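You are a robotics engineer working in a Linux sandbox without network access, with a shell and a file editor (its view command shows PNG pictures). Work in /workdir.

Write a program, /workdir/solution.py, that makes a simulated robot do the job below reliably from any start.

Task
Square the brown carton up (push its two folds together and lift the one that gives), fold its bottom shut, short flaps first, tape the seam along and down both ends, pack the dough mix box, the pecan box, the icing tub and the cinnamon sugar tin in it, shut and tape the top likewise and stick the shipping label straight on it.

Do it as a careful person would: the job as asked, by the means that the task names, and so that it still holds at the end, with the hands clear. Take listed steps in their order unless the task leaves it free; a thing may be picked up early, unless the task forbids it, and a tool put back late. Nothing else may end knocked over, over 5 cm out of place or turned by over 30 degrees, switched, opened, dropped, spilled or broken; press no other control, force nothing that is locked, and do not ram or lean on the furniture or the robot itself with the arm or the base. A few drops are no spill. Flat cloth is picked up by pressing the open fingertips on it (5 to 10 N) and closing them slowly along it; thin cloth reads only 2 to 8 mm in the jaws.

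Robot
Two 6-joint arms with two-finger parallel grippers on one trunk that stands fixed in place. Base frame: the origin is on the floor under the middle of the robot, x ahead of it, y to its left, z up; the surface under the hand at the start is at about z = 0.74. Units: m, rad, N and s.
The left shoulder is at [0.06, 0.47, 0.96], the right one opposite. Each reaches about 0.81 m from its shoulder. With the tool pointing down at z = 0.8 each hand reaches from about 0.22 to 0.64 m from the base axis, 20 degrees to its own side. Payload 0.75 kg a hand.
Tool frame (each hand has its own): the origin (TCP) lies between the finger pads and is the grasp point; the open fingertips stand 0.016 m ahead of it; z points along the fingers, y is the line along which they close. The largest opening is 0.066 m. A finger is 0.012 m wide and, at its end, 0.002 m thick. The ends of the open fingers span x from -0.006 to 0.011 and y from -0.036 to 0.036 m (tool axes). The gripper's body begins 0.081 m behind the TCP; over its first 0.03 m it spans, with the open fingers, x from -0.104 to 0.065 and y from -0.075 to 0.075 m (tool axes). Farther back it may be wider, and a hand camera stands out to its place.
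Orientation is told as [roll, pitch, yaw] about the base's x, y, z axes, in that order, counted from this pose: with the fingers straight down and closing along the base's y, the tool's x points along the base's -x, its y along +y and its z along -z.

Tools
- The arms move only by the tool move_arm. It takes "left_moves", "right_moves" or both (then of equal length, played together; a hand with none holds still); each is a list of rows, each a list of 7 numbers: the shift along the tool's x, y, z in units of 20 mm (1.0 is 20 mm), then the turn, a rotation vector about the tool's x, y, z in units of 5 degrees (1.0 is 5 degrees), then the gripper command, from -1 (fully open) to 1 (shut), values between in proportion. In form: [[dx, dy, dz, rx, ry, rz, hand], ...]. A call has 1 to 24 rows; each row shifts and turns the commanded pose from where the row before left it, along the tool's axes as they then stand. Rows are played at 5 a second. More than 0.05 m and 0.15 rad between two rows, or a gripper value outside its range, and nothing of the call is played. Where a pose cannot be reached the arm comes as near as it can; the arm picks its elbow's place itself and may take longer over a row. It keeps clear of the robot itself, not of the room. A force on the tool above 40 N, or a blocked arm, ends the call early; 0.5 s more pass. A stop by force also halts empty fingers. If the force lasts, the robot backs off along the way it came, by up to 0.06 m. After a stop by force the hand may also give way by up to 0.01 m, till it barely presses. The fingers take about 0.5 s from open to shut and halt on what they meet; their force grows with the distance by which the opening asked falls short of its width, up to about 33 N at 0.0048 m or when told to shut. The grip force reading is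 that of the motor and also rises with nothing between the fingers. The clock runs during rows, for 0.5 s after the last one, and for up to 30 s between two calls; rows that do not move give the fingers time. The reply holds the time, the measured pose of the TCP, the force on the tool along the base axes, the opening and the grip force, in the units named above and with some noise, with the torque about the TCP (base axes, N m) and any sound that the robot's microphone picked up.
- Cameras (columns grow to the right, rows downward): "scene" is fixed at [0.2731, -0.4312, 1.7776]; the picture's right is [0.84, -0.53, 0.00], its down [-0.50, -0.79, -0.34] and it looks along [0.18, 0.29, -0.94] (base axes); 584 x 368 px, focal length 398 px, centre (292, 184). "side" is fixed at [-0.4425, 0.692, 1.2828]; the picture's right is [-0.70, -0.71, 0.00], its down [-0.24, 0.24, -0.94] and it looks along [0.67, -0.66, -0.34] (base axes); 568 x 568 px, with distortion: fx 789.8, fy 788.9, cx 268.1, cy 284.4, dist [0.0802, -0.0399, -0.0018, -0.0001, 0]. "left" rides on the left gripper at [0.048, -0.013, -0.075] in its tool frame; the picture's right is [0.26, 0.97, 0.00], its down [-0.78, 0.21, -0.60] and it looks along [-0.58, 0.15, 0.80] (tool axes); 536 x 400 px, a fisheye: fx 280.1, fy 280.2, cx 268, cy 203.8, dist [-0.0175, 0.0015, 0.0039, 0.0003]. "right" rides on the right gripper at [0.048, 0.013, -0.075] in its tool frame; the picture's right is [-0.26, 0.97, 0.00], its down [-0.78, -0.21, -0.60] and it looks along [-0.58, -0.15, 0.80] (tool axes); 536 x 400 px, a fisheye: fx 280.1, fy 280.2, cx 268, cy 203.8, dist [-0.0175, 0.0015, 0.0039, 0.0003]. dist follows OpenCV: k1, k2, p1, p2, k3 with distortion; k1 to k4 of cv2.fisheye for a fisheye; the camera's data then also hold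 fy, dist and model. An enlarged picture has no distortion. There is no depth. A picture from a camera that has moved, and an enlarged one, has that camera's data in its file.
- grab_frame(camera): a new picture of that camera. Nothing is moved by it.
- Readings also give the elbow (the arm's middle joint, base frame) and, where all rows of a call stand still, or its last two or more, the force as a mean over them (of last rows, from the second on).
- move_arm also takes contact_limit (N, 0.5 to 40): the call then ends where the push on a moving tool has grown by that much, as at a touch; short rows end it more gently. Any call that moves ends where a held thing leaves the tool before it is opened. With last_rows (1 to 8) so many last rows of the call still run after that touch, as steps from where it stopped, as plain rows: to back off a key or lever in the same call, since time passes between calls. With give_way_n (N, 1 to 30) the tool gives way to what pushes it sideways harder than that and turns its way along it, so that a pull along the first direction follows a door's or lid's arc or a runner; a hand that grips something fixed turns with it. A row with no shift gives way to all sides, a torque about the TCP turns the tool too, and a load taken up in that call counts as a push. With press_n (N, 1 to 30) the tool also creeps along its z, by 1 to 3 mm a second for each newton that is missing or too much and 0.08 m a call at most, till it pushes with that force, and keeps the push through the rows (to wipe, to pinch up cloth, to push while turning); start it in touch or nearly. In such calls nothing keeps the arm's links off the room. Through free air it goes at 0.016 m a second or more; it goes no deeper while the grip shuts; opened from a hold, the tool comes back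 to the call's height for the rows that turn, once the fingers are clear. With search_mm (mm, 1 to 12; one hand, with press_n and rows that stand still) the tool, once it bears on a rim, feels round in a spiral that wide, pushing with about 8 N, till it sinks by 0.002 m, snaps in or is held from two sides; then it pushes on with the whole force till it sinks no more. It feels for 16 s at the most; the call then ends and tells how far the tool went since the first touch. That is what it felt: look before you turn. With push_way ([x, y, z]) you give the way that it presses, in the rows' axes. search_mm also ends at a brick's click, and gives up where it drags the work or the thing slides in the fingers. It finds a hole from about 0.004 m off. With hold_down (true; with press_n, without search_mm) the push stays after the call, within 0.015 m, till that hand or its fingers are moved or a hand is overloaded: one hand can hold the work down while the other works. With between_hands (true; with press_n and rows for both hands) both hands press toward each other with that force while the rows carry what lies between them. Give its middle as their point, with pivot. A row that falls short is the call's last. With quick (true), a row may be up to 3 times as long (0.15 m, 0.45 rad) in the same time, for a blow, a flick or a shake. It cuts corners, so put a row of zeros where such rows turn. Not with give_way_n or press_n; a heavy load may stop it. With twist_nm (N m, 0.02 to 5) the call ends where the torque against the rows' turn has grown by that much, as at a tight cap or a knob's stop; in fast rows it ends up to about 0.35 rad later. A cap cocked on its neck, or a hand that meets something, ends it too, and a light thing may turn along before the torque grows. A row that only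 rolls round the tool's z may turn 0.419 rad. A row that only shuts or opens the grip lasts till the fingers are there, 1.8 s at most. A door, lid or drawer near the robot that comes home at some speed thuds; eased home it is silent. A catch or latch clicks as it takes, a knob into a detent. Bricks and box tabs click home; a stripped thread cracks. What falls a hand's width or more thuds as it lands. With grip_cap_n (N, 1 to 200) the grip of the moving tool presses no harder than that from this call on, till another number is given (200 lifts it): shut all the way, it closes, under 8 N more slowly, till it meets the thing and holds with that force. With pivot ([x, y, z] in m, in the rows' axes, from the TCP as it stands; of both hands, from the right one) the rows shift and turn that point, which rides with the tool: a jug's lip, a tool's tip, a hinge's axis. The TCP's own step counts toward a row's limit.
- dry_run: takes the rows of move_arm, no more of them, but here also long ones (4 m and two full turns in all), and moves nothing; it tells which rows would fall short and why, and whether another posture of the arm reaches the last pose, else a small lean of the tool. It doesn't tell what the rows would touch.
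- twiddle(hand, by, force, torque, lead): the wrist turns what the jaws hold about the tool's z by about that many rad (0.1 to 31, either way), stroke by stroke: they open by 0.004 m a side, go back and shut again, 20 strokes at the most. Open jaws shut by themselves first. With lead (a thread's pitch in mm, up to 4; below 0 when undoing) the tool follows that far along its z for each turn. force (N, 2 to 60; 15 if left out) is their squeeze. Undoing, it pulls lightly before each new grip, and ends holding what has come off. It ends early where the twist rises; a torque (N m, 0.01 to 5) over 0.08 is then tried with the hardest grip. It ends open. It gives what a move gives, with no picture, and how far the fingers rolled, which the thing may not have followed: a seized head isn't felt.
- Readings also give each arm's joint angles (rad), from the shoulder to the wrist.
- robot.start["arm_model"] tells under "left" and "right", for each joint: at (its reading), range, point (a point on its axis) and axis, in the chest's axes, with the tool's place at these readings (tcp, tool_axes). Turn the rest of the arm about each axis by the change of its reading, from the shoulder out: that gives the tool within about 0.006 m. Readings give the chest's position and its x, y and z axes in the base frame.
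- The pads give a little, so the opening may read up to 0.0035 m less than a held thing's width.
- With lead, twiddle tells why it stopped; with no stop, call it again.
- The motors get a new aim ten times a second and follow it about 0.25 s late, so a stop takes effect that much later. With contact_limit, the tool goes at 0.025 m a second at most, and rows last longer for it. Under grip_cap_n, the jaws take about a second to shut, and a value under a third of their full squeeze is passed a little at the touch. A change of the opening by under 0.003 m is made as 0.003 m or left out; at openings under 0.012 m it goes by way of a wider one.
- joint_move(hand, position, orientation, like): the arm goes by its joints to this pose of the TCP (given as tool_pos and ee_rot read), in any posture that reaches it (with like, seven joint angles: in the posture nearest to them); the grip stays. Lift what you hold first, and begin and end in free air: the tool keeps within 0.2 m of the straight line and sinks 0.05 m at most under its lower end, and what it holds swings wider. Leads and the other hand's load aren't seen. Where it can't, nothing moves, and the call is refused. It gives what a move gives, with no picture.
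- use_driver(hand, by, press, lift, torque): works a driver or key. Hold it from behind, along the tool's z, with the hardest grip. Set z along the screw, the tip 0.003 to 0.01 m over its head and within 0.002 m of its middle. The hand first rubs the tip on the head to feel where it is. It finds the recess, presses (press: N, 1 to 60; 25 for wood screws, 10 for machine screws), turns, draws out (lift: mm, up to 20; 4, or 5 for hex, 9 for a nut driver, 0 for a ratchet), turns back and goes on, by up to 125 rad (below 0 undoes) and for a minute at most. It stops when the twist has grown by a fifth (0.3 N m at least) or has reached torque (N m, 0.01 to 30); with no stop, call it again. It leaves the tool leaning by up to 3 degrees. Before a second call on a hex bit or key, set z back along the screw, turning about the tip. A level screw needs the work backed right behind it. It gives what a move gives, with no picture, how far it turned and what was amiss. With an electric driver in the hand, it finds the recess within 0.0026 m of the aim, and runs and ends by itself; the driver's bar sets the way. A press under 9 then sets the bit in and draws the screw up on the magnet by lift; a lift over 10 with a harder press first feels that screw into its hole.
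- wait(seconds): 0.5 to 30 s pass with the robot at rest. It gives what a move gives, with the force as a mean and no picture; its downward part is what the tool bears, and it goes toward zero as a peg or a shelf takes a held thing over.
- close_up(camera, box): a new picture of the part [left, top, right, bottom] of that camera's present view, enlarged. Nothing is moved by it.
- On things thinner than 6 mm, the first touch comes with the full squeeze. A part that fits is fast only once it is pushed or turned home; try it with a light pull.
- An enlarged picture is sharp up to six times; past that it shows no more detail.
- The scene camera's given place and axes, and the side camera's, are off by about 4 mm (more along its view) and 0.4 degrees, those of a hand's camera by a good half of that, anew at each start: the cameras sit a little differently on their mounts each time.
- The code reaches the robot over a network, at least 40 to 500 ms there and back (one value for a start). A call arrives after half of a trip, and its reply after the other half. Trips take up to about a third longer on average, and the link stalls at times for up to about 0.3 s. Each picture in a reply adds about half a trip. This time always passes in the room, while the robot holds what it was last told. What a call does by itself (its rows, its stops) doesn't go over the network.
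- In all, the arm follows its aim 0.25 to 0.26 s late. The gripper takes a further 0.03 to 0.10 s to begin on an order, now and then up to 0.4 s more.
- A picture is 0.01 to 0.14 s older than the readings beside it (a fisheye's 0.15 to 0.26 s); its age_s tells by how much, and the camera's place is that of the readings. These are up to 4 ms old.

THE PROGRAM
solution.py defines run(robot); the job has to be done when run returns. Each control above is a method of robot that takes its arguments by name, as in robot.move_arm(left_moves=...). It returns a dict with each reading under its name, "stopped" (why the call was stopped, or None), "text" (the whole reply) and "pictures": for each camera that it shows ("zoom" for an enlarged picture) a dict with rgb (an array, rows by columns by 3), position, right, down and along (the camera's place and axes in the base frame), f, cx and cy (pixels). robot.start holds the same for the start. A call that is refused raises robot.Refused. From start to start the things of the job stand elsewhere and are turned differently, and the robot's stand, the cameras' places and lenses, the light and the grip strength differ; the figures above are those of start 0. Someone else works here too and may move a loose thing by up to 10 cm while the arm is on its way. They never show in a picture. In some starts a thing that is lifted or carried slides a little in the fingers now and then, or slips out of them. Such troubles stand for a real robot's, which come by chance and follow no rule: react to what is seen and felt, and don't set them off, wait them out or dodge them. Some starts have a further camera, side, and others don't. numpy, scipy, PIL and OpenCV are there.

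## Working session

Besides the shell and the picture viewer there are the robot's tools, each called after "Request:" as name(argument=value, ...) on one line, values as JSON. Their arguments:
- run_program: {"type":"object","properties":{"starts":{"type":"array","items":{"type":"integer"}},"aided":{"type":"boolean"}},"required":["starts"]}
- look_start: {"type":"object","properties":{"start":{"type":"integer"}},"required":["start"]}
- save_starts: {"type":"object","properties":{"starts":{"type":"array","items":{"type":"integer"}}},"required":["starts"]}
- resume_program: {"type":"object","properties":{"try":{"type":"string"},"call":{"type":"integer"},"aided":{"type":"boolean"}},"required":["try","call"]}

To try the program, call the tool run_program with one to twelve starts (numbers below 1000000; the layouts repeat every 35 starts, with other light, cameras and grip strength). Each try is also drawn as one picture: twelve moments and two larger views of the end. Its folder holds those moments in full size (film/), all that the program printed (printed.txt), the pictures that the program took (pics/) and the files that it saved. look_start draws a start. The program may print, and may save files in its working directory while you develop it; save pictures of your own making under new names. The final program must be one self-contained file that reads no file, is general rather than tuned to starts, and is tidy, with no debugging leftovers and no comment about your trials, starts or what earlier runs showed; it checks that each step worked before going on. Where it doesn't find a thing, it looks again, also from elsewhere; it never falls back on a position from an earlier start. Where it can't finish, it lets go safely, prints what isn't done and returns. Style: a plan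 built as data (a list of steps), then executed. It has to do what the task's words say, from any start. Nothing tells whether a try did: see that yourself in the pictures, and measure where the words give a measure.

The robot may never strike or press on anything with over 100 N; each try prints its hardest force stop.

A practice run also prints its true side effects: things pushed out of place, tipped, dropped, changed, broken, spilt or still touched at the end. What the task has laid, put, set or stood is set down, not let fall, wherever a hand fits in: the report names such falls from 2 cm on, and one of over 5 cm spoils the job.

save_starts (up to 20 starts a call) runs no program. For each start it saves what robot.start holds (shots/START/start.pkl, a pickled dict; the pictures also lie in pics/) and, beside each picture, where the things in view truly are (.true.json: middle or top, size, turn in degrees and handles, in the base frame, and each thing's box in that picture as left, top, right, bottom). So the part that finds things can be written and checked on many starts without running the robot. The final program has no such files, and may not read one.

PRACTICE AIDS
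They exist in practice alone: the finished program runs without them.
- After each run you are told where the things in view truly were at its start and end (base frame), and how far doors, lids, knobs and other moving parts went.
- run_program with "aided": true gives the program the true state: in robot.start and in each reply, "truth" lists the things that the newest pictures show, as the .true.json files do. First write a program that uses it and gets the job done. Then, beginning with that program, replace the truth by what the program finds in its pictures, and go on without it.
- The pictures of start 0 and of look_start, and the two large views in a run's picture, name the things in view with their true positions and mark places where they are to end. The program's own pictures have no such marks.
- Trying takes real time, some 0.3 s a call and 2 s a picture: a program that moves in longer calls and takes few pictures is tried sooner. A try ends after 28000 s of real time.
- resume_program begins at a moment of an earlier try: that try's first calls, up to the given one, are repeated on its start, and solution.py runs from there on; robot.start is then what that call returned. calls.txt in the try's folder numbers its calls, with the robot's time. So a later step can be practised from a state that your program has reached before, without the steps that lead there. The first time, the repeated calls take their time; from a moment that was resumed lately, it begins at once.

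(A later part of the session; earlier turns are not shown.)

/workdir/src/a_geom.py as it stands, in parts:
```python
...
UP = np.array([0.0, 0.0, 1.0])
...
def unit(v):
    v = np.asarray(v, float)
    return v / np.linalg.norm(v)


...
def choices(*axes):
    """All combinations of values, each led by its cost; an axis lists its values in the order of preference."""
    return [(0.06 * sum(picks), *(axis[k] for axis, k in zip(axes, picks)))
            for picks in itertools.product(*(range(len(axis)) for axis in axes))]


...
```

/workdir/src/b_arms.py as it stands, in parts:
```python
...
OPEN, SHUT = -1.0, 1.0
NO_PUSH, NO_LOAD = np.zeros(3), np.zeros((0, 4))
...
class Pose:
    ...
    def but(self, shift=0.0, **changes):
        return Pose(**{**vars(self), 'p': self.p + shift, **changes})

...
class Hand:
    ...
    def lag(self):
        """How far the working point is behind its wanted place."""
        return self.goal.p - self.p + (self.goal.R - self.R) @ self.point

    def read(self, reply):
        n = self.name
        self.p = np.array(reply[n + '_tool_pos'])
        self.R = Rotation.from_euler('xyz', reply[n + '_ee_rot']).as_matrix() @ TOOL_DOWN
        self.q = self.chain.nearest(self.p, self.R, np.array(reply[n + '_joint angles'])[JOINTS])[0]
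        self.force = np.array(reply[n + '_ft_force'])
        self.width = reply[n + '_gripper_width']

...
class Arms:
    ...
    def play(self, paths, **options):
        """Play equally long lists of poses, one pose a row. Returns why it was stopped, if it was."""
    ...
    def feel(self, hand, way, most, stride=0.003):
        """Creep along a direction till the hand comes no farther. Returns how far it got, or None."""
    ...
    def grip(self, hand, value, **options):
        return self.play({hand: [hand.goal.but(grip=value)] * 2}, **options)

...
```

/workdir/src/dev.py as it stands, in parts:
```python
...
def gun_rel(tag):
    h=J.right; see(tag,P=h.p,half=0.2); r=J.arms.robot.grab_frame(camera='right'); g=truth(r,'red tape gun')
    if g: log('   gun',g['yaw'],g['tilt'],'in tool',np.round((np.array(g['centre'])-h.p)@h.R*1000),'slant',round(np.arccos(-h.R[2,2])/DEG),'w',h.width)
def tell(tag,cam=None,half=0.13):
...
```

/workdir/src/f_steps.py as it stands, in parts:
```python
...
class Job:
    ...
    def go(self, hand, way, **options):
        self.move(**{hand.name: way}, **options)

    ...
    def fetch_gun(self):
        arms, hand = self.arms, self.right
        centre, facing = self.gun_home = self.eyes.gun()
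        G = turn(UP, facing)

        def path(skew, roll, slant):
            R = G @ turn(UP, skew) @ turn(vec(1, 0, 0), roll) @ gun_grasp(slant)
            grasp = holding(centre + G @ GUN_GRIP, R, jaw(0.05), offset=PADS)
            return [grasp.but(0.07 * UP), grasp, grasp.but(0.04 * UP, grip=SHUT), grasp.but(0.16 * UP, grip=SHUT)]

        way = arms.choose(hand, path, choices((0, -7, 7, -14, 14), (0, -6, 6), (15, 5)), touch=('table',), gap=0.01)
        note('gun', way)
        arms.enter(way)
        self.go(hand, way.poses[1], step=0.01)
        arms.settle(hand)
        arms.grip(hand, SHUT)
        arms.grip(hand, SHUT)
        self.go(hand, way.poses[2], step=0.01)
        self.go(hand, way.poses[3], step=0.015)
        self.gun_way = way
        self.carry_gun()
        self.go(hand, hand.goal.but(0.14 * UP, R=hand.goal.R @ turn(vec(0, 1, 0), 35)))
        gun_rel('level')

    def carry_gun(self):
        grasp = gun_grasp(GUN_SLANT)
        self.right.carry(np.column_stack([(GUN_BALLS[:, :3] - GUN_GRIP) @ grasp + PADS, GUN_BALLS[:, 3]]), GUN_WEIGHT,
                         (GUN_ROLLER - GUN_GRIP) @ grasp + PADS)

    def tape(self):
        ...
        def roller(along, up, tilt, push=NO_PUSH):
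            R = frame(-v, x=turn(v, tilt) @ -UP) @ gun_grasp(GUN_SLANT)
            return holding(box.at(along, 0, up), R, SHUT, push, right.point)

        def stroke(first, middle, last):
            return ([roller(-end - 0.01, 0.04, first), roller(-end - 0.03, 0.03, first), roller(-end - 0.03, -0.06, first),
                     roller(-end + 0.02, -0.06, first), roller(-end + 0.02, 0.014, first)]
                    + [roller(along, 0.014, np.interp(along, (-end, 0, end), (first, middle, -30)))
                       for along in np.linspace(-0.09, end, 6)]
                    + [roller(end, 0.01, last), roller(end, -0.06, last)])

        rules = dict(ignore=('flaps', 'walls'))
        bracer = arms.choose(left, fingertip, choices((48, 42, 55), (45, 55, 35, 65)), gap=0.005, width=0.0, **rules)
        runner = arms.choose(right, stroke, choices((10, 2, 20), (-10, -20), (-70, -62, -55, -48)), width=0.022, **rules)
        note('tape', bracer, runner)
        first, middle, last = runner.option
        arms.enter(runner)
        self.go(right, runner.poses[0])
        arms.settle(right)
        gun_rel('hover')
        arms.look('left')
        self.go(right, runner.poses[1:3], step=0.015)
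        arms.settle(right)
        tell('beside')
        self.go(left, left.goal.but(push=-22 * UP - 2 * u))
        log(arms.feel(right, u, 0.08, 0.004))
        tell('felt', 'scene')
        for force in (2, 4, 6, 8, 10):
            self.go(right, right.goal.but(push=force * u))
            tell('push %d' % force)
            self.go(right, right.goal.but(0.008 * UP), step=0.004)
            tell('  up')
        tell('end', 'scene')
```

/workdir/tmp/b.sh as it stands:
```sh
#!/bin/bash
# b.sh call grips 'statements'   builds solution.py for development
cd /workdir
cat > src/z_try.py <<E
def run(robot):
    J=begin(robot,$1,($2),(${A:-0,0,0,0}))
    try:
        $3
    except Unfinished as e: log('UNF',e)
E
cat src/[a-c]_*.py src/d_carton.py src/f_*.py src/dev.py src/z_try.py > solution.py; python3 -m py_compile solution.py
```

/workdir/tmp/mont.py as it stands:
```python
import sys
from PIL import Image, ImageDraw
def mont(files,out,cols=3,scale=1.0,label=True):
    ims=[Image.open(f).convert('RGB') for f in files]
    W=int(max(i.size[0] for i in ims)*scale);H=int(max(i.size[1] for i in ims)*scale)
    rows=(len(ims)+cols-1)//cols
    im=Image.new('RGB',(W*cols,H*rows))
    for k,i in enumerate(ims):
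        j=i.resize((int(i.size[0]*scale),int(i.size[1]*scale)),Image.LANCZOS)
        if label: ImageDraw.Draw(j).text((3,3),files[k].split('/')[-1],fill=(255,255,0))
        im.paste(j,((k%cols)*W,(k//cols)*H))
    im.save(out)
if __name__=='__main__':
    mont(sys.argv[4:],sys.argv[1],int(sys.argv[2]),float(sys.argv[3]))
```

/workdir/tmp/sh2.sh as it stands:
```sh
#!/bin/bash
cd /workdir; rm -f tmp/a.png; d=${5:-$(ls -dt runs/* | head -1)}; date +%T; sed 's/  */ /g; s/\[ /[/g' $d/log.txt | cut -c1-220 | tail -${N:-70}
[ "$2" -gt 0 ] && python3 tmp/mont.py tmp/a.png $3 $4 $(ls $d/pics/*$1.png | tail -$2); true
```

Request:
resume_program(try="055_start24", call=137, aided=true)

```text
start 24: the program ran to its end; ended at 204 s after 25 calls; force stops 0; side effects: kit carton back bottom is still touched; kit carton front bottom is still touched; tape gun is still touched; picture: runs/062_start24/film.png
truly, at the start (base frame, m): brown carton middle [0.382, -0.01, 0.742], turned -92.0 degrees; dough mix box middle [0.395, 0.377, 0.779], turned -72.0 degrees; brown carton inside top [0.332, -0.008, 0.828], turned -92.0 degrees; pecan box middle [0.33, 0.262, 0.771], turned -72.0 degrees; icing tub middle [0.302, 0.378, 0.774], turned -75.0 degrees; cinnamon sugar tin middle [0.424, 0.265, 0.78], turned -75.0 degrees; shipping label middle [0.524, 0.175, 0.815], turned -99.0 degrees; brown carton left wall middle [0.383, 0.026, 0.749], turned to 2.0 degrees (shut 90.0, open 0.0); brown carton left bottom flap middle [0.288, 0.029, 0.749], turned to 0.0 degrees (shut 90.0, open 0.0); brown carton front bottom flap middle [0.283, -0.006, 0.742], turned to 0.0 degrees (shut 90.0, open 0.0); packing board middle [0.361, 0.323, 0.742], turned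 -75.0 degrees; brown carton back wall middle [0.375, -0.179, 0.752], turned to 178.0 degrees (shut 90.0, open 0.0); brown carton back bottom flap middle [0.277, -0.176, 0.752], turned to 0.0 degrees (shut 90.0, open 0.0); brown carton left top flap middle [0.478, 0.022, 0.749], turned to 0.0 degrees (shut 90.0, open 0.0); brown carton front top flap middle [0.481, -0.013, 0.742], turned to 0.0 degrees (shut 90.0, open 0.0); brown carton back top flap middle [0.474, -0.183, 0.752], turned to 0.0 degrees (shut 90.0, open 0.0)
truly, at the end (base frame, m): brown carton middle [0.384, -0.27, 0.881], turned -33.0 degrees; dough mix box middle [0.395, 0.377, 0.779], turned -72.0 degrees; brown carton inside top [0.431, -0.197, 0.931], turned -33.0 degrees; pecan box middle [0.33, 0.262, 0.771], turned -72.0 degrees; icing tub middle [0.302, 0.378, 0.774], turned -75.0 degrees; cinnamon sugar tin middle [0.424, 0.265, 0.78], turned -75.0 degrees; shipping label middle [0.524, 0.175, 0.815], turned -99.0 degrees; brown carton left bottom flap middle [0.363, -0.152, 0.933], turned to 90.0 degrees (shut 90.0, open 0.0); red tape gun middle [0.471, -0.491, 1.08], turned -14.0 degrees; brown carton front bottom flap middle [0.407, -0.234, 0.937], turned to 89.7 degrees (shut 90.0, open 0.0); brown carton back bottom flap middle [0.449, -0.157, 0.937], turned to 90.3 degrees (shut 90.0, open 0.0); brown carton left wall middle [0.326, -0.13, 0.881], turned to 92.1 degrees (shut 90.0, open 0.0); brown carton back wall middle [0.472, -0.121, 0.881], turned to 87.9 degrees (shut 90.0, open 0.0); brown carton right bottom flap middle [0.494, -0.239, 0.933], turned to 90.0 degrees (shut 90.0, open 0.0); brown carton left top flap middle [0.326, -0.13, 0.786], turned to -0.0 degrees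 (shut 90.0, open 0.0); brown carton front top flap middle [0.384, -0.27, 0.783], turned to 0.0 degrees (shut 90.0, open 0.0)
truly, parts that move: brown carton left wall turns from 90 (shut) to 0 (open) degrees: 2 at the start, 2 to 92.1 on the way, 92.1 at the end; brown carton left bottom flap turns from 90 (shut) to 0 (open) degrees: 0 at the start, 0 to 90 on the way, 90 at the end; brown carton front bottom flap turns from 90 (shut) to 0 (open) degrees: 0 at the start, 0 to 90.2 on the way, 89.7 at the end; brown carton back wall turns from 90 (shut) to 0 (open) degrees: 178 at the start, 87.9 to 178 on the way, 87.9 at the end; brown carton back bottom flap turns from 90 (shut) to 0 (open) degrees: 0 at the start, 0 to 90.3 on the way, 90.3 at the end; brown carton left top flap turns from 90 (shut) to 0 (open) degrees: 0 at the start, 0 to 0 on the way, -0 at the end; brown carton front top flap turns from 90 (shut) to 0 (open) degrees: 0 at the start, 0 to 0 on the way, 0 at the end; brown carton back top flap turns from 90 (shut) to 0 (open) degrees: 0 at the start, 0 to 0 on the way, 0 at the end
```

```bash
cd /workdir && tmp/sh2.sh zoom 0; d=$(ls -dt runs/* | head -1); ls $d/pics | grep png | tail -8; python3 tmp/mont.py tmp/a.png 2 1 $(ls $d/pics/*left.png | tail -1) $(ls $d/pics/*zoom.png | tail -3)
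```

```text
16:04:29
 box [0.4287 -0.1957 0.937 ] 57 [89.9, 89.9, 90.2, 89.5] top 0.937
gun r (-14, -6, 15) m1.64 q[1 9 126 -19 35 -145]
level #159 |l e[0 -2 11] F[1 2 13] w66 |r e[-3 -1 -5] F[9 1 0] w22 BOX384,-270,881/y-33/t90 Fb90 GUN-226,-195,143/t16 Kb90 lb90 lw92 rb90
 gun -14.0 16 in tool [41. -28. 26.] slant 49 w 0.0216
 box [0.4287 -0.1958 0.937 ] 57 [90.0, 90.0, 90.3, 89.7] top 0.937
 (2, -20, -70) fl0 room -0.08@1 q5 59@7 jump 0.76 gap 95@12 [] q[8 42 11 27 103 -37]
 (2, -20, -62) fl0 room -0.08@1 q5 59@7 jump 0.76 gap 119@3 [] q[8 42 11 27 103 -37]
 (2, -20, -55) fl0 room -0.08@1 q5 59@7 jump 0.76 gap 119@3 [] q[8 42 11 27 103 -37]
 (2, -20, -48) fl0 room -0.08@1 q5 59@7 jump 0.76 gap 119@3 [] q[8 42 11 27 103 -37]
UNF the right hand has no free way within its reach
172_scene.png
173_side.png
177_right.png
178_scene.png
190_zoom.png
191_right.png
192_scene.png
193_side.pngls: cannot access 'runs/062_start24/pics/*left.png': No such file or directory
```

View /workdir/tmp/a.png

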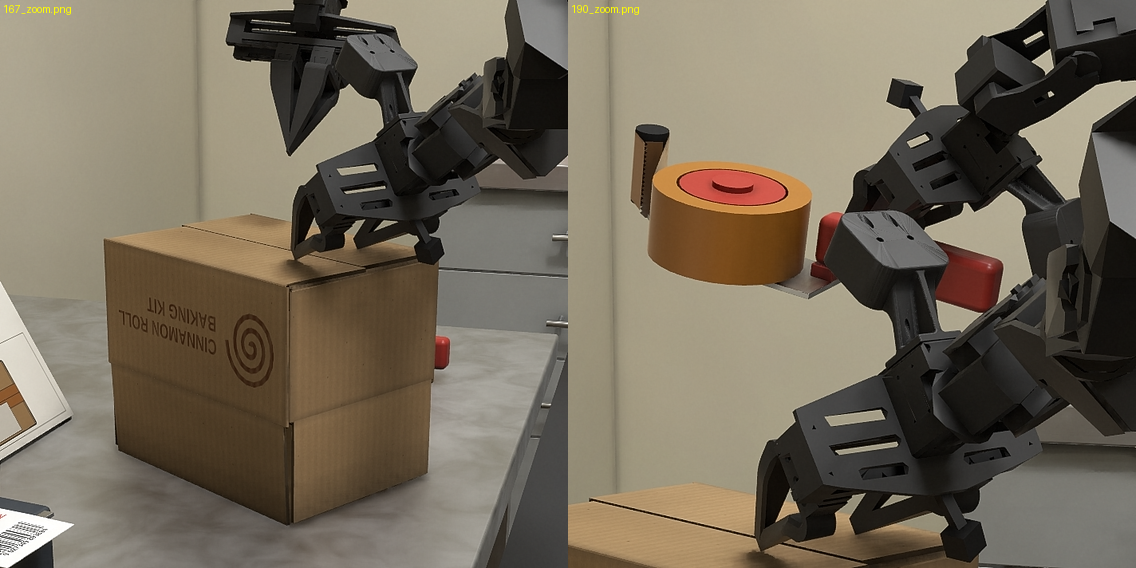

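```bash
cd /workdir && python3 - <<'E'
s=open('src/f_steps.py').read()
s=s.replace('''        gun_rel('level')
''','''        gun_rel('level')
        arms.play({hand: [hand.goal] * 10}, grip_cap_n=14)
        gun_rel('eased')
        arms.grip(hand, SHUT, grip_cap_n=200)
        gun_rel('firm')
''')
s=s.replace("[roller(-end - 0.01, 0.04, first), roller(-end - 0.03, 0.03, first),","[roller(-end - 0.005, 0.028, first), roller(-end - 0.03, 0.01, first),")
s=s.replace("choices((10, 2, 20), (-10, -20), (-70","choices((2, -6, -12), (-15, -22), (-70")
open('src/f_steps.py','w').write(s)
E
A=90,90,90,90 tmp/b.sh 137 '"hold",SHUT' 'J.model(J.eyes.standing(J.box)); J.fetch_gun(); J.tape()'
```

```text
(no output)
```

Request:
resume_program(try="055_start24", call=137, aided=true)

```text
start 24: the program ran to its end; ended at 241 s after 72 calls; force stops 0; side effects: kit carton back bottom is still touched; kit carton front bottom is still touched; tape gun is still touched; picture: runs/063_start24/film.png
truly, at the start (base frame, m): brown carton middle [0.382, -0.01, 0.742], turned -92.0 degrees; dough mix box middle [0.395, 0.377, 0.779], turned -72.0 degrees; brown carton inside top [0.332, -0.008, 0.828], turned -92.0 degrees; pecan box middle [0.33, 0.262, 0.771], turned -72.0 degrees; icing tub middle [0.302, 0.378, 0.774], turned -75.0 degrees; cinnamon sugar tin middle [0.424, 0.265, 0.78], turned -75.0 degrees; shipping label middle [0.524, 0.175, 0.815], turned -99.0 degrees; brown carton left wall middle [0.383, 0.026, 0.749], turned to 2.0 degrees (shut 90.0, open 0.0); brown carton left bottom flap middle [0.288, 0.029, 0.749], turned to 0.0 degrees (shut 90.0, open 0.0); brown carton front bottom flap middle [0.283, -0.006, 0.742],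 turned to 0.0 degrees (shut 90.0, open 0.0); packing board middle [0.361, 0.323, 0.742], turned -75.0 degrees; brown carton back wall middle [0.375, -0.179, 0.752], turned to 178.0 degrees (shut 90.0, open 0.0); brown carton back bottom flap middle [0.277, -0.176, 0.752], turned to 0.0 degrees (shut 90.0, open 0.0); brown carton left top flap middle [0.478, 0.022, 0.749], turned to 0.0 degrees (shut 90.0, open 0.0); brown carton front top flap middle [0.481, -0.013, 0.742], turned to 0.0 degrees (shut 90.0, open 0.0); brown carton back top flap middle [0.474, -0.183, 0.752], turned to 0.0 degrees (shut 90.0, open 0.0)
truly, at the end (base frame, m): brown carton middle [0.384, -0.27, 0.881], turned -33.0 degrees; dough mix box middle [0.395, 0.377, 0.779], turned -72.0 degrees; brown carton inside top [0.431, -0.197, 0.931], turned -33.0 degrees; pecan box middle [0.33, 0.262, 0.771], turned -72.0 degrees; icing tub middle [0.302, 0.378, 0.774], turned -75.0 degrees; cinnamon sugar tin middle [0.424, 0.265, 0.78], turned -75.0 degrees; shipping label middle [0.524, 0.175, 0.815], turned -99.0 degrees; brown carton left bottom flap middle [0.363, -0.152, 0.933], turned to 90.0 degrees (shut 90.0, open 0.0); red tape gun middle [0.562, -0.265, 1.061], turned -29.0 degrees; brown carton back bottom flap middle [0.449, -0.157, 0.937], turned to 90.3 degrees (shut 90.0, open 0.0); brown carton front bottom flap middle [0.407, -0.234, 0.937], turned to 90.3 degrees (shut 90.0, open 0.0); brown carton left wall middle [0.325, -0.13, 0.881], turned to 92.1 degrees (shut 90.0, open 0.0); brown carton back wall middle [0.472, -0.12, 0.881], turned to 87.9 degrees (shut 90.0, open 0.0); brown carton right bottom flap middle [0.494, -0.239, 0.933], turned to 90.0 degrees (shut 90.0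, open 0.0); brown carton left top flap middle [0.325, -0.13, 0.786], turned to -0.0 degrees (shut 90.0, open 0.0); brown carton right wall middle [0.531, -0.261, 0.881], turned to 92.1 degrees (shut 90.0, open 0.0)
truly, parts that move: brown carton left wall turns from 90 (shut) to 0 (open) degrees: 2 at the start, 2 to 92.1 on the way, 92.1 at the end; brown carton left bottom flap turns from 90 (shut) to 0 (open) degrees: 0 at the start, 0 to 90 on the way, 90 at the end; brown carton front bottom flap turns from 90 (shut) to 0 (open) degrees: 0 at the start, 0 to 90.3 on the way, 90.3 at the end; brown carton back wall turns from 90 (shut) to 0 (open) degrees: 178 at the start, 87.9 to 178 on the way, 87.9 at the end; brown carton back bottom flap turns from 90 (shut) to 0 (open) degrees: 0 at the start, 0 to 90.3 on the way, 90.3 at the end; brown carton left top flap turns from 90 (shut) to 0 (open) degrees: 0 at the start, 0 to 0 on the way, -0 at the end; brown carton front top flap turns from 90 (shut) to 0 (open) degrees: 0 at the start, 0 to 0.1 on the way, 0.1 at the end; brown carton back top flap turns from 90 (shut) to 0 (open) degrees: 0 at the start, 0 to 0 on the way, 0 at the end
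```

```bash
cd /workdir && tmp/sh2.sh zoom 0; d=$(ls -dt runs/* | head -1); python3 tmp/mont.py tmp/a.png 3 0.9 $(ls $d/pics/*left.png | tail -1) $(ls $d/pics/*right.png | tail -1) $(ls $d/pics/*zoom.png | tail -3)
```

```text
16:07:16
 box [0.4287 -0.1957 0.937 ] 57 [89.8, 89.8, 90.0, 89.3] top 0.937
gun r (-14, -6, 15) m1.64 q[1 9 126 -19 35 -145]
level #159 |l e[0 -2 11] F[0 2 13] w66 |r e[-3 0 -5] F[9 1 0] w22 BOX384,-270,881/y-33/t90 Fb90 GUN-226,-195,143/t16 Kb90 lb90 lw92 rb90
 gun -14.0 16 in tool [41. -27. 26.] slant 49 w 0.0216
eased #162 |r e[-4 0 -5] F[6 1 -2] w22 GUN-227,-196,130/t11
 gun -17.0 11 in tool [31. -27. 36.] slant 50 w 0.0219
firm #165 |r e[-3 0 -4] F[8 0 -1] w22 GUN-227,-197,130/t11
 gun -17.0 11 in tool [31. -27. 37.] slant 50 w 0.0216
 box [0.4287 -0.1958 0.937 ] 57 [90.0, 90.0, 90.3, 89.6] top 0.937
tape l (48, 45) m1.96 q[53 39 58 28 42 -38] | r (-6, -15, -70) m1.91 q[14 19 51 19 80 -43]
hover #176 |r e[-1 1 2] F[2 1 3] w22 GUN6,-178,175/t91
 gun -29.0 90 in tool [25. -19. 45.] slant 35 w 0.0216
beside #182 vuz[1 -164 -62] lag[-1 -2 2] w21.6 GUN6,-202,83/t90
0.043905825866736414
felt #198 vuz[-2 -121 -62] lag[2 -1 2] w21.6 GUN4,-158,83/t90
push 2 #199 vuz[-2 -121 -62] lag[2 -1 2] w21.6 GUN4,-158,84/t90
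 up #200 vuz[-1 -121 -54] lag[1 -1 2] w21.6 GUN5,-159,91/t90
push 4 #201 vuz[-2 -121 -54] lag[2 -1 2] w21.6 GUN5,-159,92/t90
 up #202 vuz[-2 -120 -47] lag[2 -2 3] w21.6 GUN5,-159,99/t90
push 6 #203 vuz[0 -119 -46] lag[0 -3 2] w21.6 GUN7,-157,100/t90
 up #204 vuz[0 -118 -38] lag[0 -5 2] w21.6 GUN8,-156,108/t89
push 8 #205 vuz[2 -116 -38] lag[-2 -6 2] w21.9 *rip GUN9,-154,109/t90
 up #206 vuz[4 -115 -30] lag[-4 -7 2] w21.9 GUN11,-153,116/t90
push 10 #207 vuz[6 -111 -30] lag[-6 -11 2] w21.9 GUN14,-150,117/t90
 up #208 vuz[7 -109 -23] lag[-7 -13 3] w22.1 GUN14,-150,124/t90
end #209 vuz[7 -109 -23] lag[-7 -13 3] w22.1 
```

View /workdir/tmp/a.png

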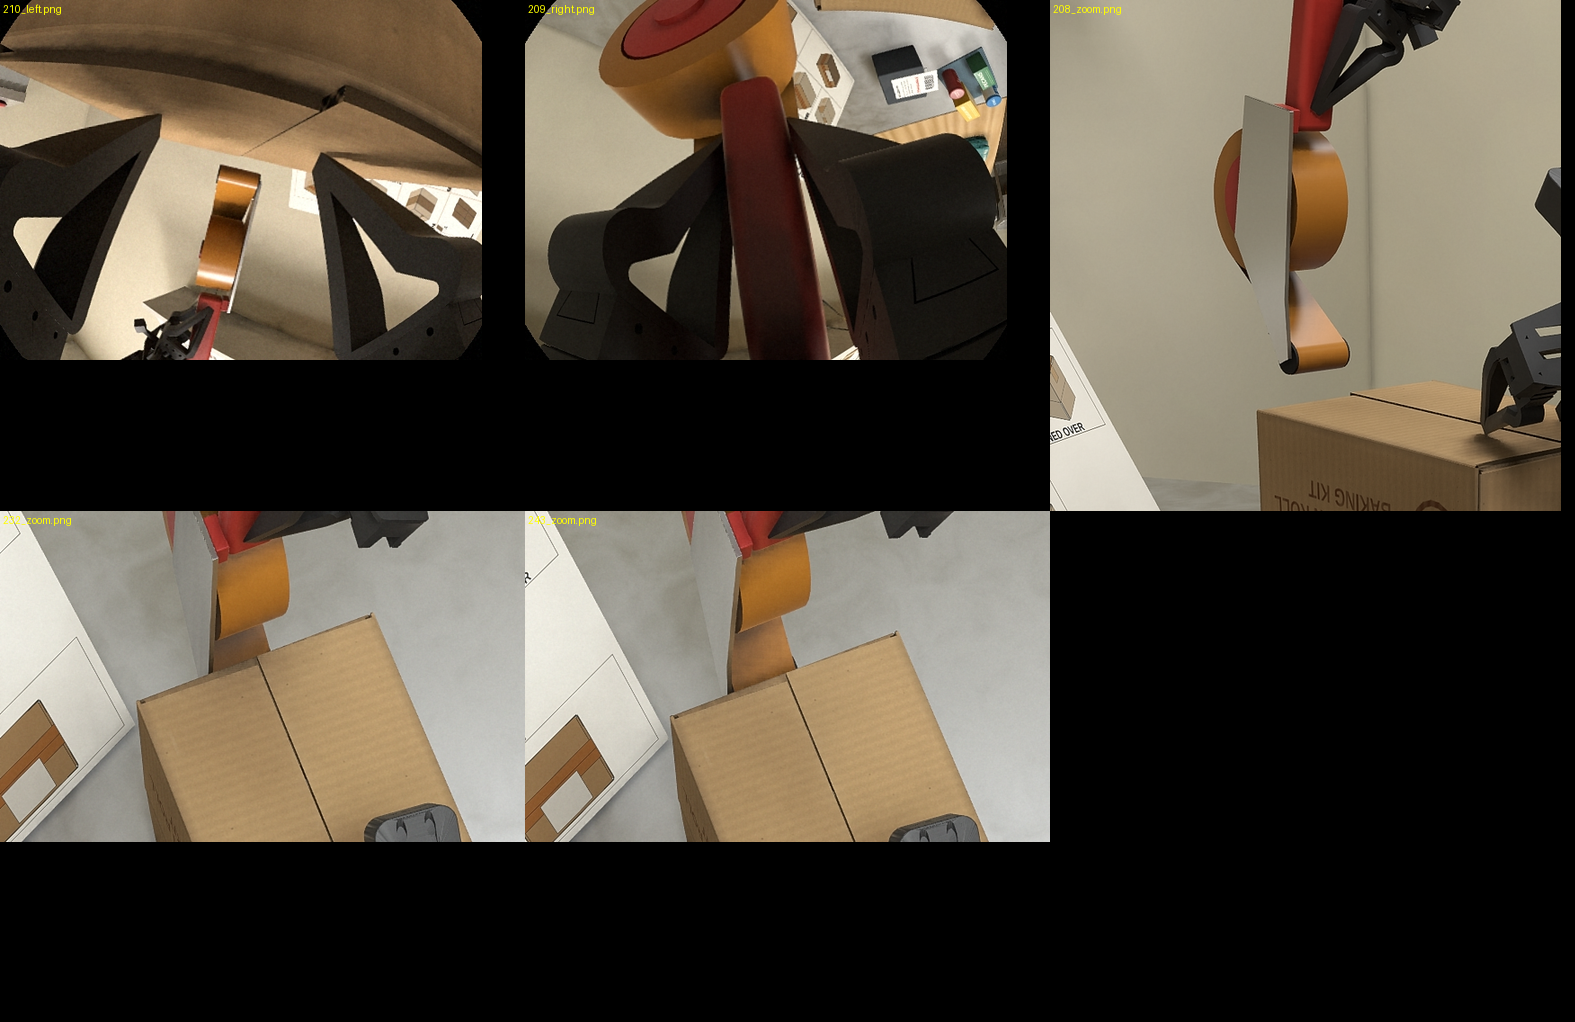

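```bash
cd /workdir && python3 - <<'E'
s=open('src/f_steps.py').read()
s=s.replace('''        gun_rel('level')
''','').replace('''        gun_rel('eased')
''','').replace('''        gun_rel('firm')
''','')
a=s.index("        gun_rel('hover')")
s=s[:a]+'''        self.go(right, runner.poses[1:3], step=0.015)
        self.go(left, left.goal.but(push=-22 * UP - 2 * u))
        ahead = arms.feel(right, u, 0.08, 0.004) - 0.03
        tell('felt %.3f' % ahead)

        def run(*stations):
            for along, up, tilt, push in stations:
                self.go(right, roller(along + ahead, up, tilt, push), step=0.006, spin=3)
                tell('%.3f %.3f' % (along, up))

        run((-end, -0.06, first, 10 * u), (-end, -0.03, first, 10 * u), (-end, 0, first, 10 * u), (-end + 0.006, 0.014, first, 3 * u),
            (-end + 0.022, 0.016, first, NO_PUSH), (-end + 0.022, 0.014, first, -10 * UP))
        tell('top', 'scene')
        run((-0.075, 0.014, (first + middle) / 2, -10 * UP), (-0.04, 0.014, middle, -10 * UP))
        self.go(left, left.goal.but(0.05 * UP, push=NO_PUSH), step=0.015)
        arms.grip(left, SHUT)
        self.go(left, bracer.poses, step=0.015)
        self.go(left, bracer.poses[-1].but(-0.003 * UP, push=-22 * UP), step=0.005)
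        tell('braced', 'side', 0.24)
        run(*[(along, 0.014, np.interp(along, (0, end), (middle, -30)), -10 * UP) for along in (0, 0.04, 0.08, 0.11, 0.124)])
        tell('far', 'side', 0.24)
        run((end + 0.004, 0.008, -45, -4 * UP), (end + 0.006, -0.01, last, NO_PUSH), (end, -0.01, last, -10 * u))
        tell('far', 'side', 0.24)
        run((end, -0.035, last, -10 * u), (end, -0.06, last, -10 * u))
        tell('down', 'side', 0.24)
        run((end + 0.005, -0.06, last, NO_PUSH))
        for tilt in (-55, -45, -35, -25):
            run((end + 0.012, -0.065, tilt, -4 * u))
        tell('cut', 'side', 0.24)
        run((end + 0.05, -0.065, -45, NO_PUSH), (end + 0.06, 0.0, -50, NO_PUSH), (end + 0.06, 0.06, -50, NO_PUSH))
        tell('off', 'side', 0.24)
        tell('off', 'scene', 0.3)
'''
open('src/f_steps.py','w').write(s)
E
A=90,90,90,90 tmp/b.sh 137 '"hold",SHUT' 'J.model(J.eyes.standing(J.box)); J.fetch_gun(); J.tape()'
```

```text
(no output)
```

Request:
resume_program(try="055_start24", call=137, aided=true)

```text
start 24: the program ran to its end; ended at 290 s after 87 calls; force stops 0; side effects: kit carton back bottom is still touched; tape gun is still touched; picture: runs/064_start24/film.png
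truly, at the start (base frame, m): brown carton middle [0.382, -0.01, 0.742], turned -92.0 degrees; dough mix box middle [0.395, 0.377, 0.779], turned -72.0 degrees; brown carton inside top [0.332, -0.008, 0.828], turned -92.0 degrees; pecan box middle [0.33, 0.262, 0.771], turned -72.0 degrees; icing tub middle [0.302, 0.378, 0.774], turned -75.0 degrees; cinnamon sugar tin middle [0.424, 0.265, 0.78], turned -75.0 degrees; shipping label middle [0.524, 0.175, 0.815], turned -99.0 degrees; brown carton left wall middle [0.383, 0.026, 0.749], turned to 2.0 degrees (shut 90.0, open 0.0); brown carton left bottom flap middle [0.288, 0.029, 0.749], turned to 0.0 degrees (shut 90.0, open 0.0); brown carton front bottom flap middle [0.283, -0.006, 0.742], turned to 0.0 degrees (shut 90.0, open 0.0); packing board middle [0.361, 0.323, 0.742], turned -75.0 degrees; brown carton back wall middle [0.375, -0.179, 0.752], turned to 178.0 degrees (shut 90.0, open 0.0); brown carton back bottom flap middle [0.277, -0.176, 0.752], turned to 0.0 degrees (shut 90.0, open 0.0); brown carton left top flap middle [0.478, 0.022, 0.749], turned to 0.0 degrees (shut 90.0, open 0.0); brown carton front top flap middle [0.481, -0.013, 0.742], turned to 0.0 degrees (shut 90.0, open 0.0); brown carton back top flap middle [0.474, -0.183, 0.752], turned to 0.0 degrees (shut 90.0, open 0.0)
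truly, at the end (base frame, m): brown carton middle [0.384, -0.27, 0.881], turned -31.0 degrees; dough mix box middle [0.395, 0.377, 0.779], turned -72.0 degrees; brown carton inside top [0.429, -0.196, 0.931], turned -31.0 degrees; pecan box middle [0.33, 0.262, 0.771], turned -72.0 degrees; icing tub middle [0.302, 0.378, 0.774], turned -75.0 degrees; cinnamon sugar tin middle [0.424, 0.265, 0.78], turned -75.0 degrees; shipping label middle [0.524, 0.175, 0.815], turned -99.0 degrees; brown carton back bottom flap middle [0.447, -0.155, 0.937], turned to 90.0 degrees (shut 90.0, open 0.0); brown carton left bottom flap middle [0.36, -0.152, 0.933], turned to 89.7 degrees (shut 90.0, open 0.0); red tape gun middle [0.185, -0.026, 1.127], turned -29.0 degrees; brown carton back wall middle [0.469, -0.118, 0.881], turned to 87.9 degrees (shut 90.0, open 0.0); brown carton left wall middle [0.323, -0.13, 0.881], turned to 92.1 degrees (shut 90.0, open 0.0); brown carton front bottom flap middle [0.407, -0.233, 0.937], turned to 89.9 degrees (shut 90.0, open 0.0); brown carton right bottom flap middle [0.493, -0.236, 0.933], turned to 89.7 degrees (shut 90.0, open 0.0); brown carton back top flap middle [0.468, -0.119, 0.783], turned to 1.7 degrees (shut 90.0, open 0.0); brown carton left top flap middle [0.323, -0.131, 0.786], turned to -0.0 degrees (shut 90.0, open 0.0)
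truly, parts that move: brown carton left wall turns from 90 (shut) to 0 (open) degrees: 2 at the start, 2 to 92.1 on the way, 92.1 at the end; brown carton left bottom flap turns from 90 (shut) to 0 (open) degrees: 0 at the start, 0 to 90 on the way, 89.7 at the end; brown carton front bottom flap turns from 90 (shut) to 0 (open) degrees: 0 at the start, 0 to 90.3 on the way, 89.9 at the end; brown carton back wall turns from 90 (shut) to 0 (open) degrees: 178 at the start, 87.9 to 178 on the way, 87.9 at the end; brown carton back bottom flap turns from 90 (shut) to 0 (open) degrees: 0 at the start, 0 to 90.3 on the way, 90 at the end; brown carton left top flap turns from 90 (shut) to 0 (open) degrees: 0 at the start, 0 to 0 on the way, -0 at the end; brown carton front top flap turns from 90 (shut) to 0 (open) degrees: 0 at the start, 0 to 0.1 on the way, 0.1 at the end; brown carton back top flap turns from 90 (shut) to 0 (open) degrees: 0 at the start, 0 to 1.7 on the way, 1.7 at the end
```

```bash
cd /workdir && tmp/sh2.sh zoom 8 4 0.65
```

```text
16:10:30
 box [0.4287 -0.1957 0.937 ] 57 [89.9, 89.9, 90.2, 89.5] top 0.937
gun r (-14, -6, 15) m1.64 q[1 9 126 -19 35 -145]
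 box [0.4287 -0.1958 0.937 ] 57 [90.0, 90.0, 90.3, 89.7] top 0.937
tape l (48, 45) m1.96 q[53 39 58 28 42 -38] | r (-6, -15, -70) m1.91 q[14 19 51 19 80 -43]
felt 0.014 #185 vuz[-4 -121 -64] lag[4 -1 4] w21.6 BOX384,-270,881/y-33/t90 Fb90 GUN4,-158,80/t90 Kb90 lb90 lw92 rb90
-0.136 -0.060 #186 vuz[5 -110 -63] lag[-5 -12 3] w21.9 BOX384,-270,881/y-31/t90 GUN13,-150,82/t90
-0.136 -0.030 #187 vuz[7 -108 -34] lag[-7 -14 4] w21.9 *rip GUN16,-148,111/t90
-0.136 0.000 #188 vuz[7 -107 -4] lag[-7 -15 4] w22.1 *rip GUN16,-147,141/t90
-0.130 0.014 #189 vuz[2 -106 10] lag[-2 -10 4] w21.9 GUN11,-148,154/t90
-0.114 0.016 #190 vuz[-5 -107 12] lag[5 7 4] w21.9 GUN2,-146,157/t90
-0.114 0.014 #191 vuz[-7 -108 9] lag[7 8 5] w21.9 GUN1,-147,155/t90
top #193 vuz[-7 -108 9] lag[7 8 5] w21.9 
-0.075 0.014 #194 vuz[-2 -65 14] lag[2 4 0] w21.9 *rip, rip GUN5,-92,164/t90
-0.040 0.014 #195 vuz[-3 -27 11] lag[3 1 3] w21.9 *rip GUN5,-42,164/t90
braced #200 vuz[-4 -27 11] lag[4 1 3] w21.6 *rip 
0.000 0.014 #201 vuz[-1 14 11] lag[1 0 3] w21.6 GUN9,-1,164/t90
0.040 0.014 #202 vuz[-5 57 8] lag[5 -3 6] w21.6 GUN7,55,163/t90
0.080 0.014 #203 vuz[-6 96 7] lag[6 -2 7] w21.6 *snap GUN8,107,162/t91
0.110 0.014 #204 vuz[-6 130 6] lag[6 -6 8] w21.6 *rip GUN8,148,161/t91
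0.124 0.014 #205 vuz[-7 147 4] lag[7 -9 10] w21.6 GUN8,170,159/t91
far #206 vuz[-7 147 4] lag[7 -9 10] w21.6 
0.140 0.008 #207 vuz[-6 159 -2] lag[6 -5 10] w21.6 GUN9,228,142/t91
0.142 -0.010 #208 vuz[-3 156 -16] lag[3 0 6] w21.6 GUN11,284,88/t90
0.136 -0.010 #209 vuz[-3 130 -14] lag[3 20 4] w21.6 GUN16,257,88/t90
far #210 vuz[-3 130 -14] lag[3 20 4] w21.6 
0.136 -0.035 #211 vuz[-3 129 -37] lag[3 21 2] w21.6 GUN17,258,64/t90
0.136 -0.060 #212 vuz[-3 128 -64] lag[3 22 4] w21.6 GUN16,257,36/t89
down #213 vuz[-3 128 -64] lag[3 22 4] w21.6 
0.141 -0.060 #214 vuz[-4 155 -66] lag[4 0 6] w21.6 GUN11,285,34/t90
0.148 -0.065 #215 vuz[-2 150 -69] lag[2 12 4] w21.6 *snap GUN15,250,57/t90
0.148 -0.065 #216 vuz[-1 151 -69] lag[1 11 4] w21.6 GUN14,226,71/t91
0.148 -0.065 #217 vuz[-3 149 -69] lag[3 12 4] w21.6 GUN13,199,80/t91
0.148 -0.065 #218 vuz[-1 154 -68] lag[1 8 3] w21.6 GUN12,176,86/t91
cut #219 vuz[-1 154 -68] lag[1 8 3] w21.6 
0.186 -0.065 #220 vuz[-2 203 -70] lag[2 -4 5] w21.6 GUN13,278,72/t91
0.196 0.000 #221 vuz[-3 210 -5] lag[3 0 5] w21.6 GUN11,295,131/t91
0.196 0.060 #222 vuz[-2 214 51] lag[2 -4 9] w21.6 GUN11,297,189/t91
off #223 vuz[-2 214 51] lag[2 -4 9] w21.6 
off #224 vuz[-2 214 51] lag[2 -4 9] w21.6 GUN11,297,190/t91
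```

View /workdir/tmp/a.png

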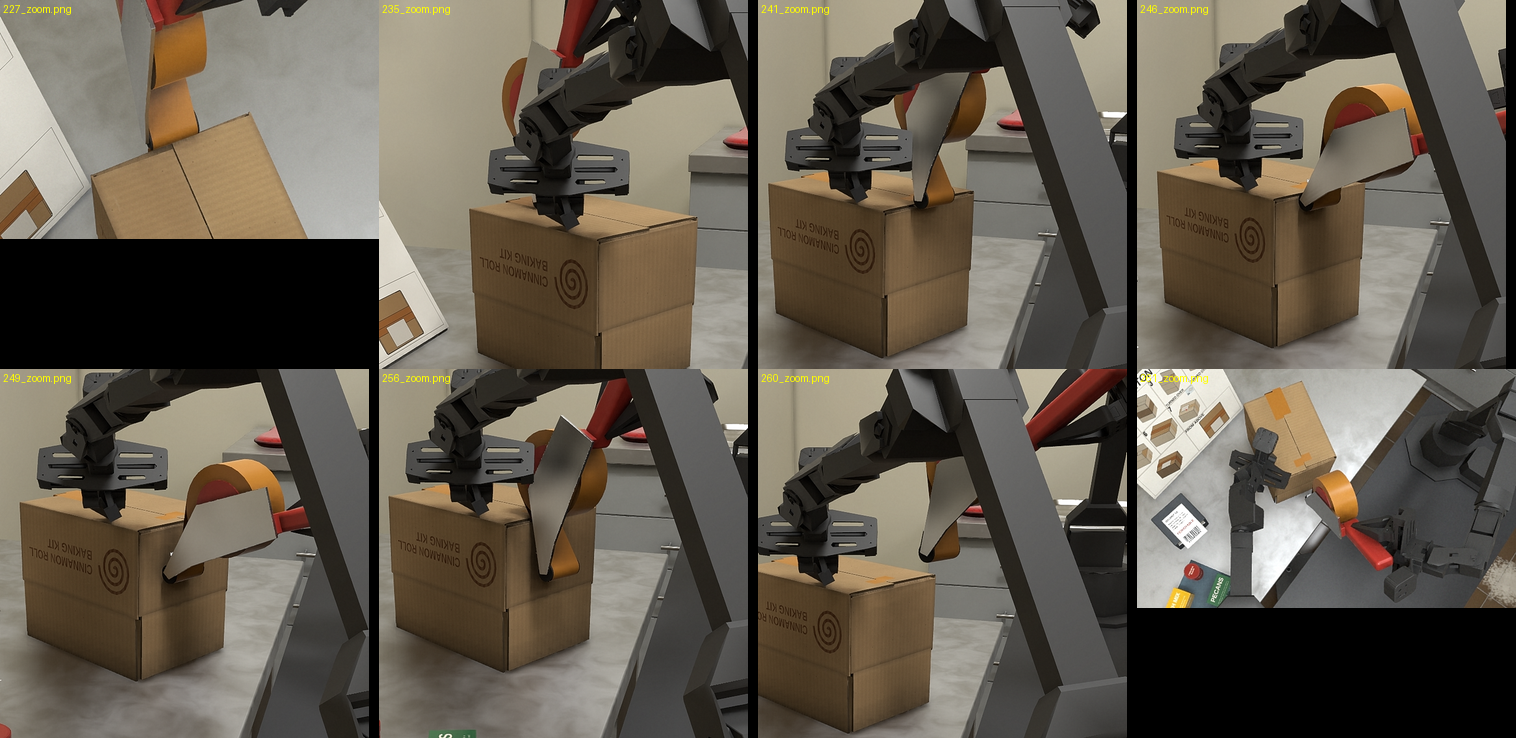

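```bash
cd /workdir && python3 - <<'E'
s=open('src/f_steps.py').read()
a=s.index("        ahead = arms.feel(right, u, 0.08, 0.004) - 0.03")
s=s[:a]+'''        shift = u * (arms.feel(right, u, 0.08, 0.004) - 0.03)
        tell('felt')

        def run(*stations, follow=0.8):
            for along, up, tilt, push in stations:
                self.go(right, roller(along, up, tilt, push).but(shift), step=0.006, spin=3)
                tell('%.3f %.3f' % (along, up))
                if follow:
                    shift[:] -= follow * unit(push) * (unit(push) @ right.lag())

        run(*[(-end, up, first, 8 * u) for up in (-0.06, -0.06, -0.05, -0.04, -0.03, -0.02, -0.01, 0)])
        run((-end + 0.004, 0.018, first, 4 * u), (-end + 0.02, 0.019, first, NO_PUSH), follow=0)
        top = [(along, 0.014, np.interp(along, (-end, -0.04, end), (first, middle, -30)), -14 * UP) for along in np.arange(-0.115, 0.12, 0.015)]
        run(top[0], *top[:6])
        self.go(left, left.goal.but(0.05 * UP, push=NO_PUSH), step=0.015)
        arms.grip(left, SHUT)
        self.go(left, bracer.poses, step=0.015)
        run(*top[6:-1])
        self.go(left, bracer.poses[-1].but(-0.003 * UP, push=-22 * UP), step=0.005)
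        tell('far', 'scene', 0.24)
        run(top[-1], (0.12, 0.014, -32, -14 * UP), (0.13, 0.01, -38, -10 * UP), (0.136, 0.0, -52, -5 * UP - 4 * u), follow=0)
        run(*[(end, up, last, -8 * u) for up in (-0.004, -0.004, -0.004, -0.01, -0.02, -0.03, -0.04, -0.05, -0.06)])
        tell('down', 'side', 0.24)
        for tilt in (-62, -55, -48, -41, -34, -27):
            run((end + 0.01, -0.062, tilt, -3 * u), follow=0)
        tell('cut', 'side', 0.24)
        run((end + 0.06, -0.065, -45, NO_PUSH), (end + 0.07, 0.0, -50, NO_PUSH), (end + 0.07, 0.06, -50, NO_PUSH), follow=0)
        self.go(left, bracer.poses[0].but(0.05 * UP), step=0.015)
        tell('off', 'side', 0.24)
        tell('off', 'scene', 0.3)
'''
open('src/f_steps.py','w').write(s)
E
A=90,90,90,90 tmp/b.sh 137 '"hold",SHUT' 'J.model(J.eyes.standing(J.box)); J.fetch_gun(); J.tape()'
```

```text
(no output)
```

Request:
resume_program(try="055_start24", call=137, aided=true)

```text
start 24: the program ran to its end; ended at 304 s after 104 calls; force stops 0; side effects: tape gun is still touched; picture: runs/065_start24/film.png
truly, at the start (base frame, m): brown carton middle [0.382, -0.01, 0.742], turned -92.0 degrees; dough mix box middle [0.395, 0.377, 0.779], turned -72.0 degrees; brown carton inside top [0.332, -0.008, 0.828], turned -92.0 degrees; pecan box middle [0.33, 0.262, 0.771], turned -72.0 degrees; icing tub middle [0.302, 0.378, 0.774], turned -75.0 degrees; cinnamon sugar tin middle [0.424, 0.265, 0.78], turned -75.0 degrees; shipping label middle [0.524, 0.175, 0.815], turned -99.0 degrees; brown carton left wall middle [0.383, 0.026, 0.749], turned to 2.0 degrees (shut 90.0, open 0.0); brown carton left bottom flap middle [0.288, 0.029, 0.749], turned to 0.0 degrees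 (shut 90.0, open 0.0); brown carton front bottom flap middle [0.283, -0.006, 0.742], turned to 0.0 degrees (shut 90.0, open 0.0); packing board middle [0.361, 0.323, 0.742], turned -75.0 degrees; brown carton back wall middle [0.375, -0.179, 0.752], turned to 178.0 degrees (shut 90.0, open 0.0); brown carton back bottom flap middle [0.277, -0.176, 0.752], turned to 0.0 degrees (shut 90.0, open 0.0); brown carton left top flap middle [0.478, 0.022, 0.749], turned to 0.0 degrees (shut 90.0, open 0.0); brown carton front top flap middle [0.481, -0.013, 0.742], turned to 0.0 degrees (shut 90.0, open 0.0); brown carton back top flap middle [0.474, -0.183, 0.752], turned to 0.0 degrees (shut 90.0, open 0.0)
truly, at the end (base frame, m): brown carton middle [0.421, -0.289, 0.881], turned -28.0 degrees; dough mix box middle [0.395, 0.377, 0.779], turned -72.0 degrees; brown carton inside top [0.462, -0.213, 0.931], turned -28.0 degrees; pecan box middle [0.33, 0.262, 0.771], turned -72.0 degrees; icing tub middle [0.302, 0.378, 0.774], turned -75.0 degrees; cinnamon sugar tin middle [0.424, 0.265, 0.78], turned -75.0 degrees; shipping label middle [0.524, 0.175, 0.815], turned -99.0 degrees; red tape gun middle [0.22, -0.05, 1.117], turned -29.0 degrees; brown carton left bottom flap middle [0.391, -0.172, 0.933], turned to 89.8 degrees (shut 90.0, open 0.0); brown carton back bottom flap middle [0.477, -0.171, 0.937], turned to 90.0 degrees (shut 90.0, open 0.0); brown carton left wall middle [0.352, -0.153, 0.881], turned to 92.1 degrees (shut 90.0, open 0.0); brown carton back wall middle [0.498, -0.133, 0.881], turned to 87.9 degrees (shut 90.0, open 0.0); brown carton front bottom flap middle [0.442, -0.251, 0.937], turned to 90.1 degrees (shut 90.0, open 0.0); brown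 carton right bottom flap middle [0.528, -0.25, 0.933], turned to 89.8 degrees (shut 90.0, open 0.0); brown carton left top flap middle [0.352, -0.153, 0.787], turned to -0.0 degrees (shut 90.0, open 0.0); brown carton back top flap middle [0.497, -0.134, 0.783], turned to 2.1 degrees (shut 90.0, open 0.0)
truly, parts that move: brown carton left wall turns from 90 (shut) to 0 (open) degrees: 2 at the start, 2 to 92.1 on the way, 92.1 at the end; brown carton left bottom flap turns from 90 (shut) to 0 (open) degrees: 0 at the start, 0 to 90 on the way, 89.8 at the end; brown carton front bottom flap turns from 90 (shut) to 0 (open) degrees: 0 at the start, 0 to 90.3 on the way, 90.1 at the end; brown carton back wall turns from 90 (shut) to 0 (open) degrees: 178 at the start, 87.9 to 178 on the way, 87.9 at the end; brown carton back bottom flap turns from 90 (shut) to 0 (open) degrees: 0 at the start, 0 to 90.3 on the way, 90 at the end; brown carton left top flap turns from 90 (shut) to 0 (open) degrees: 0 at the start, 0 to 0 on the way, -0 at the end; brown carton front top flap turns from 90 (shut) to 0 (open) degrees: 0 at the start, 0 to 0.9 on the way, 0.9 at the end; brown carton back top flap turns from 90 (shut) to 0 (open) degrees: 0 at the start, 0 to 2.1 on the way, 2.1 at the end
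```

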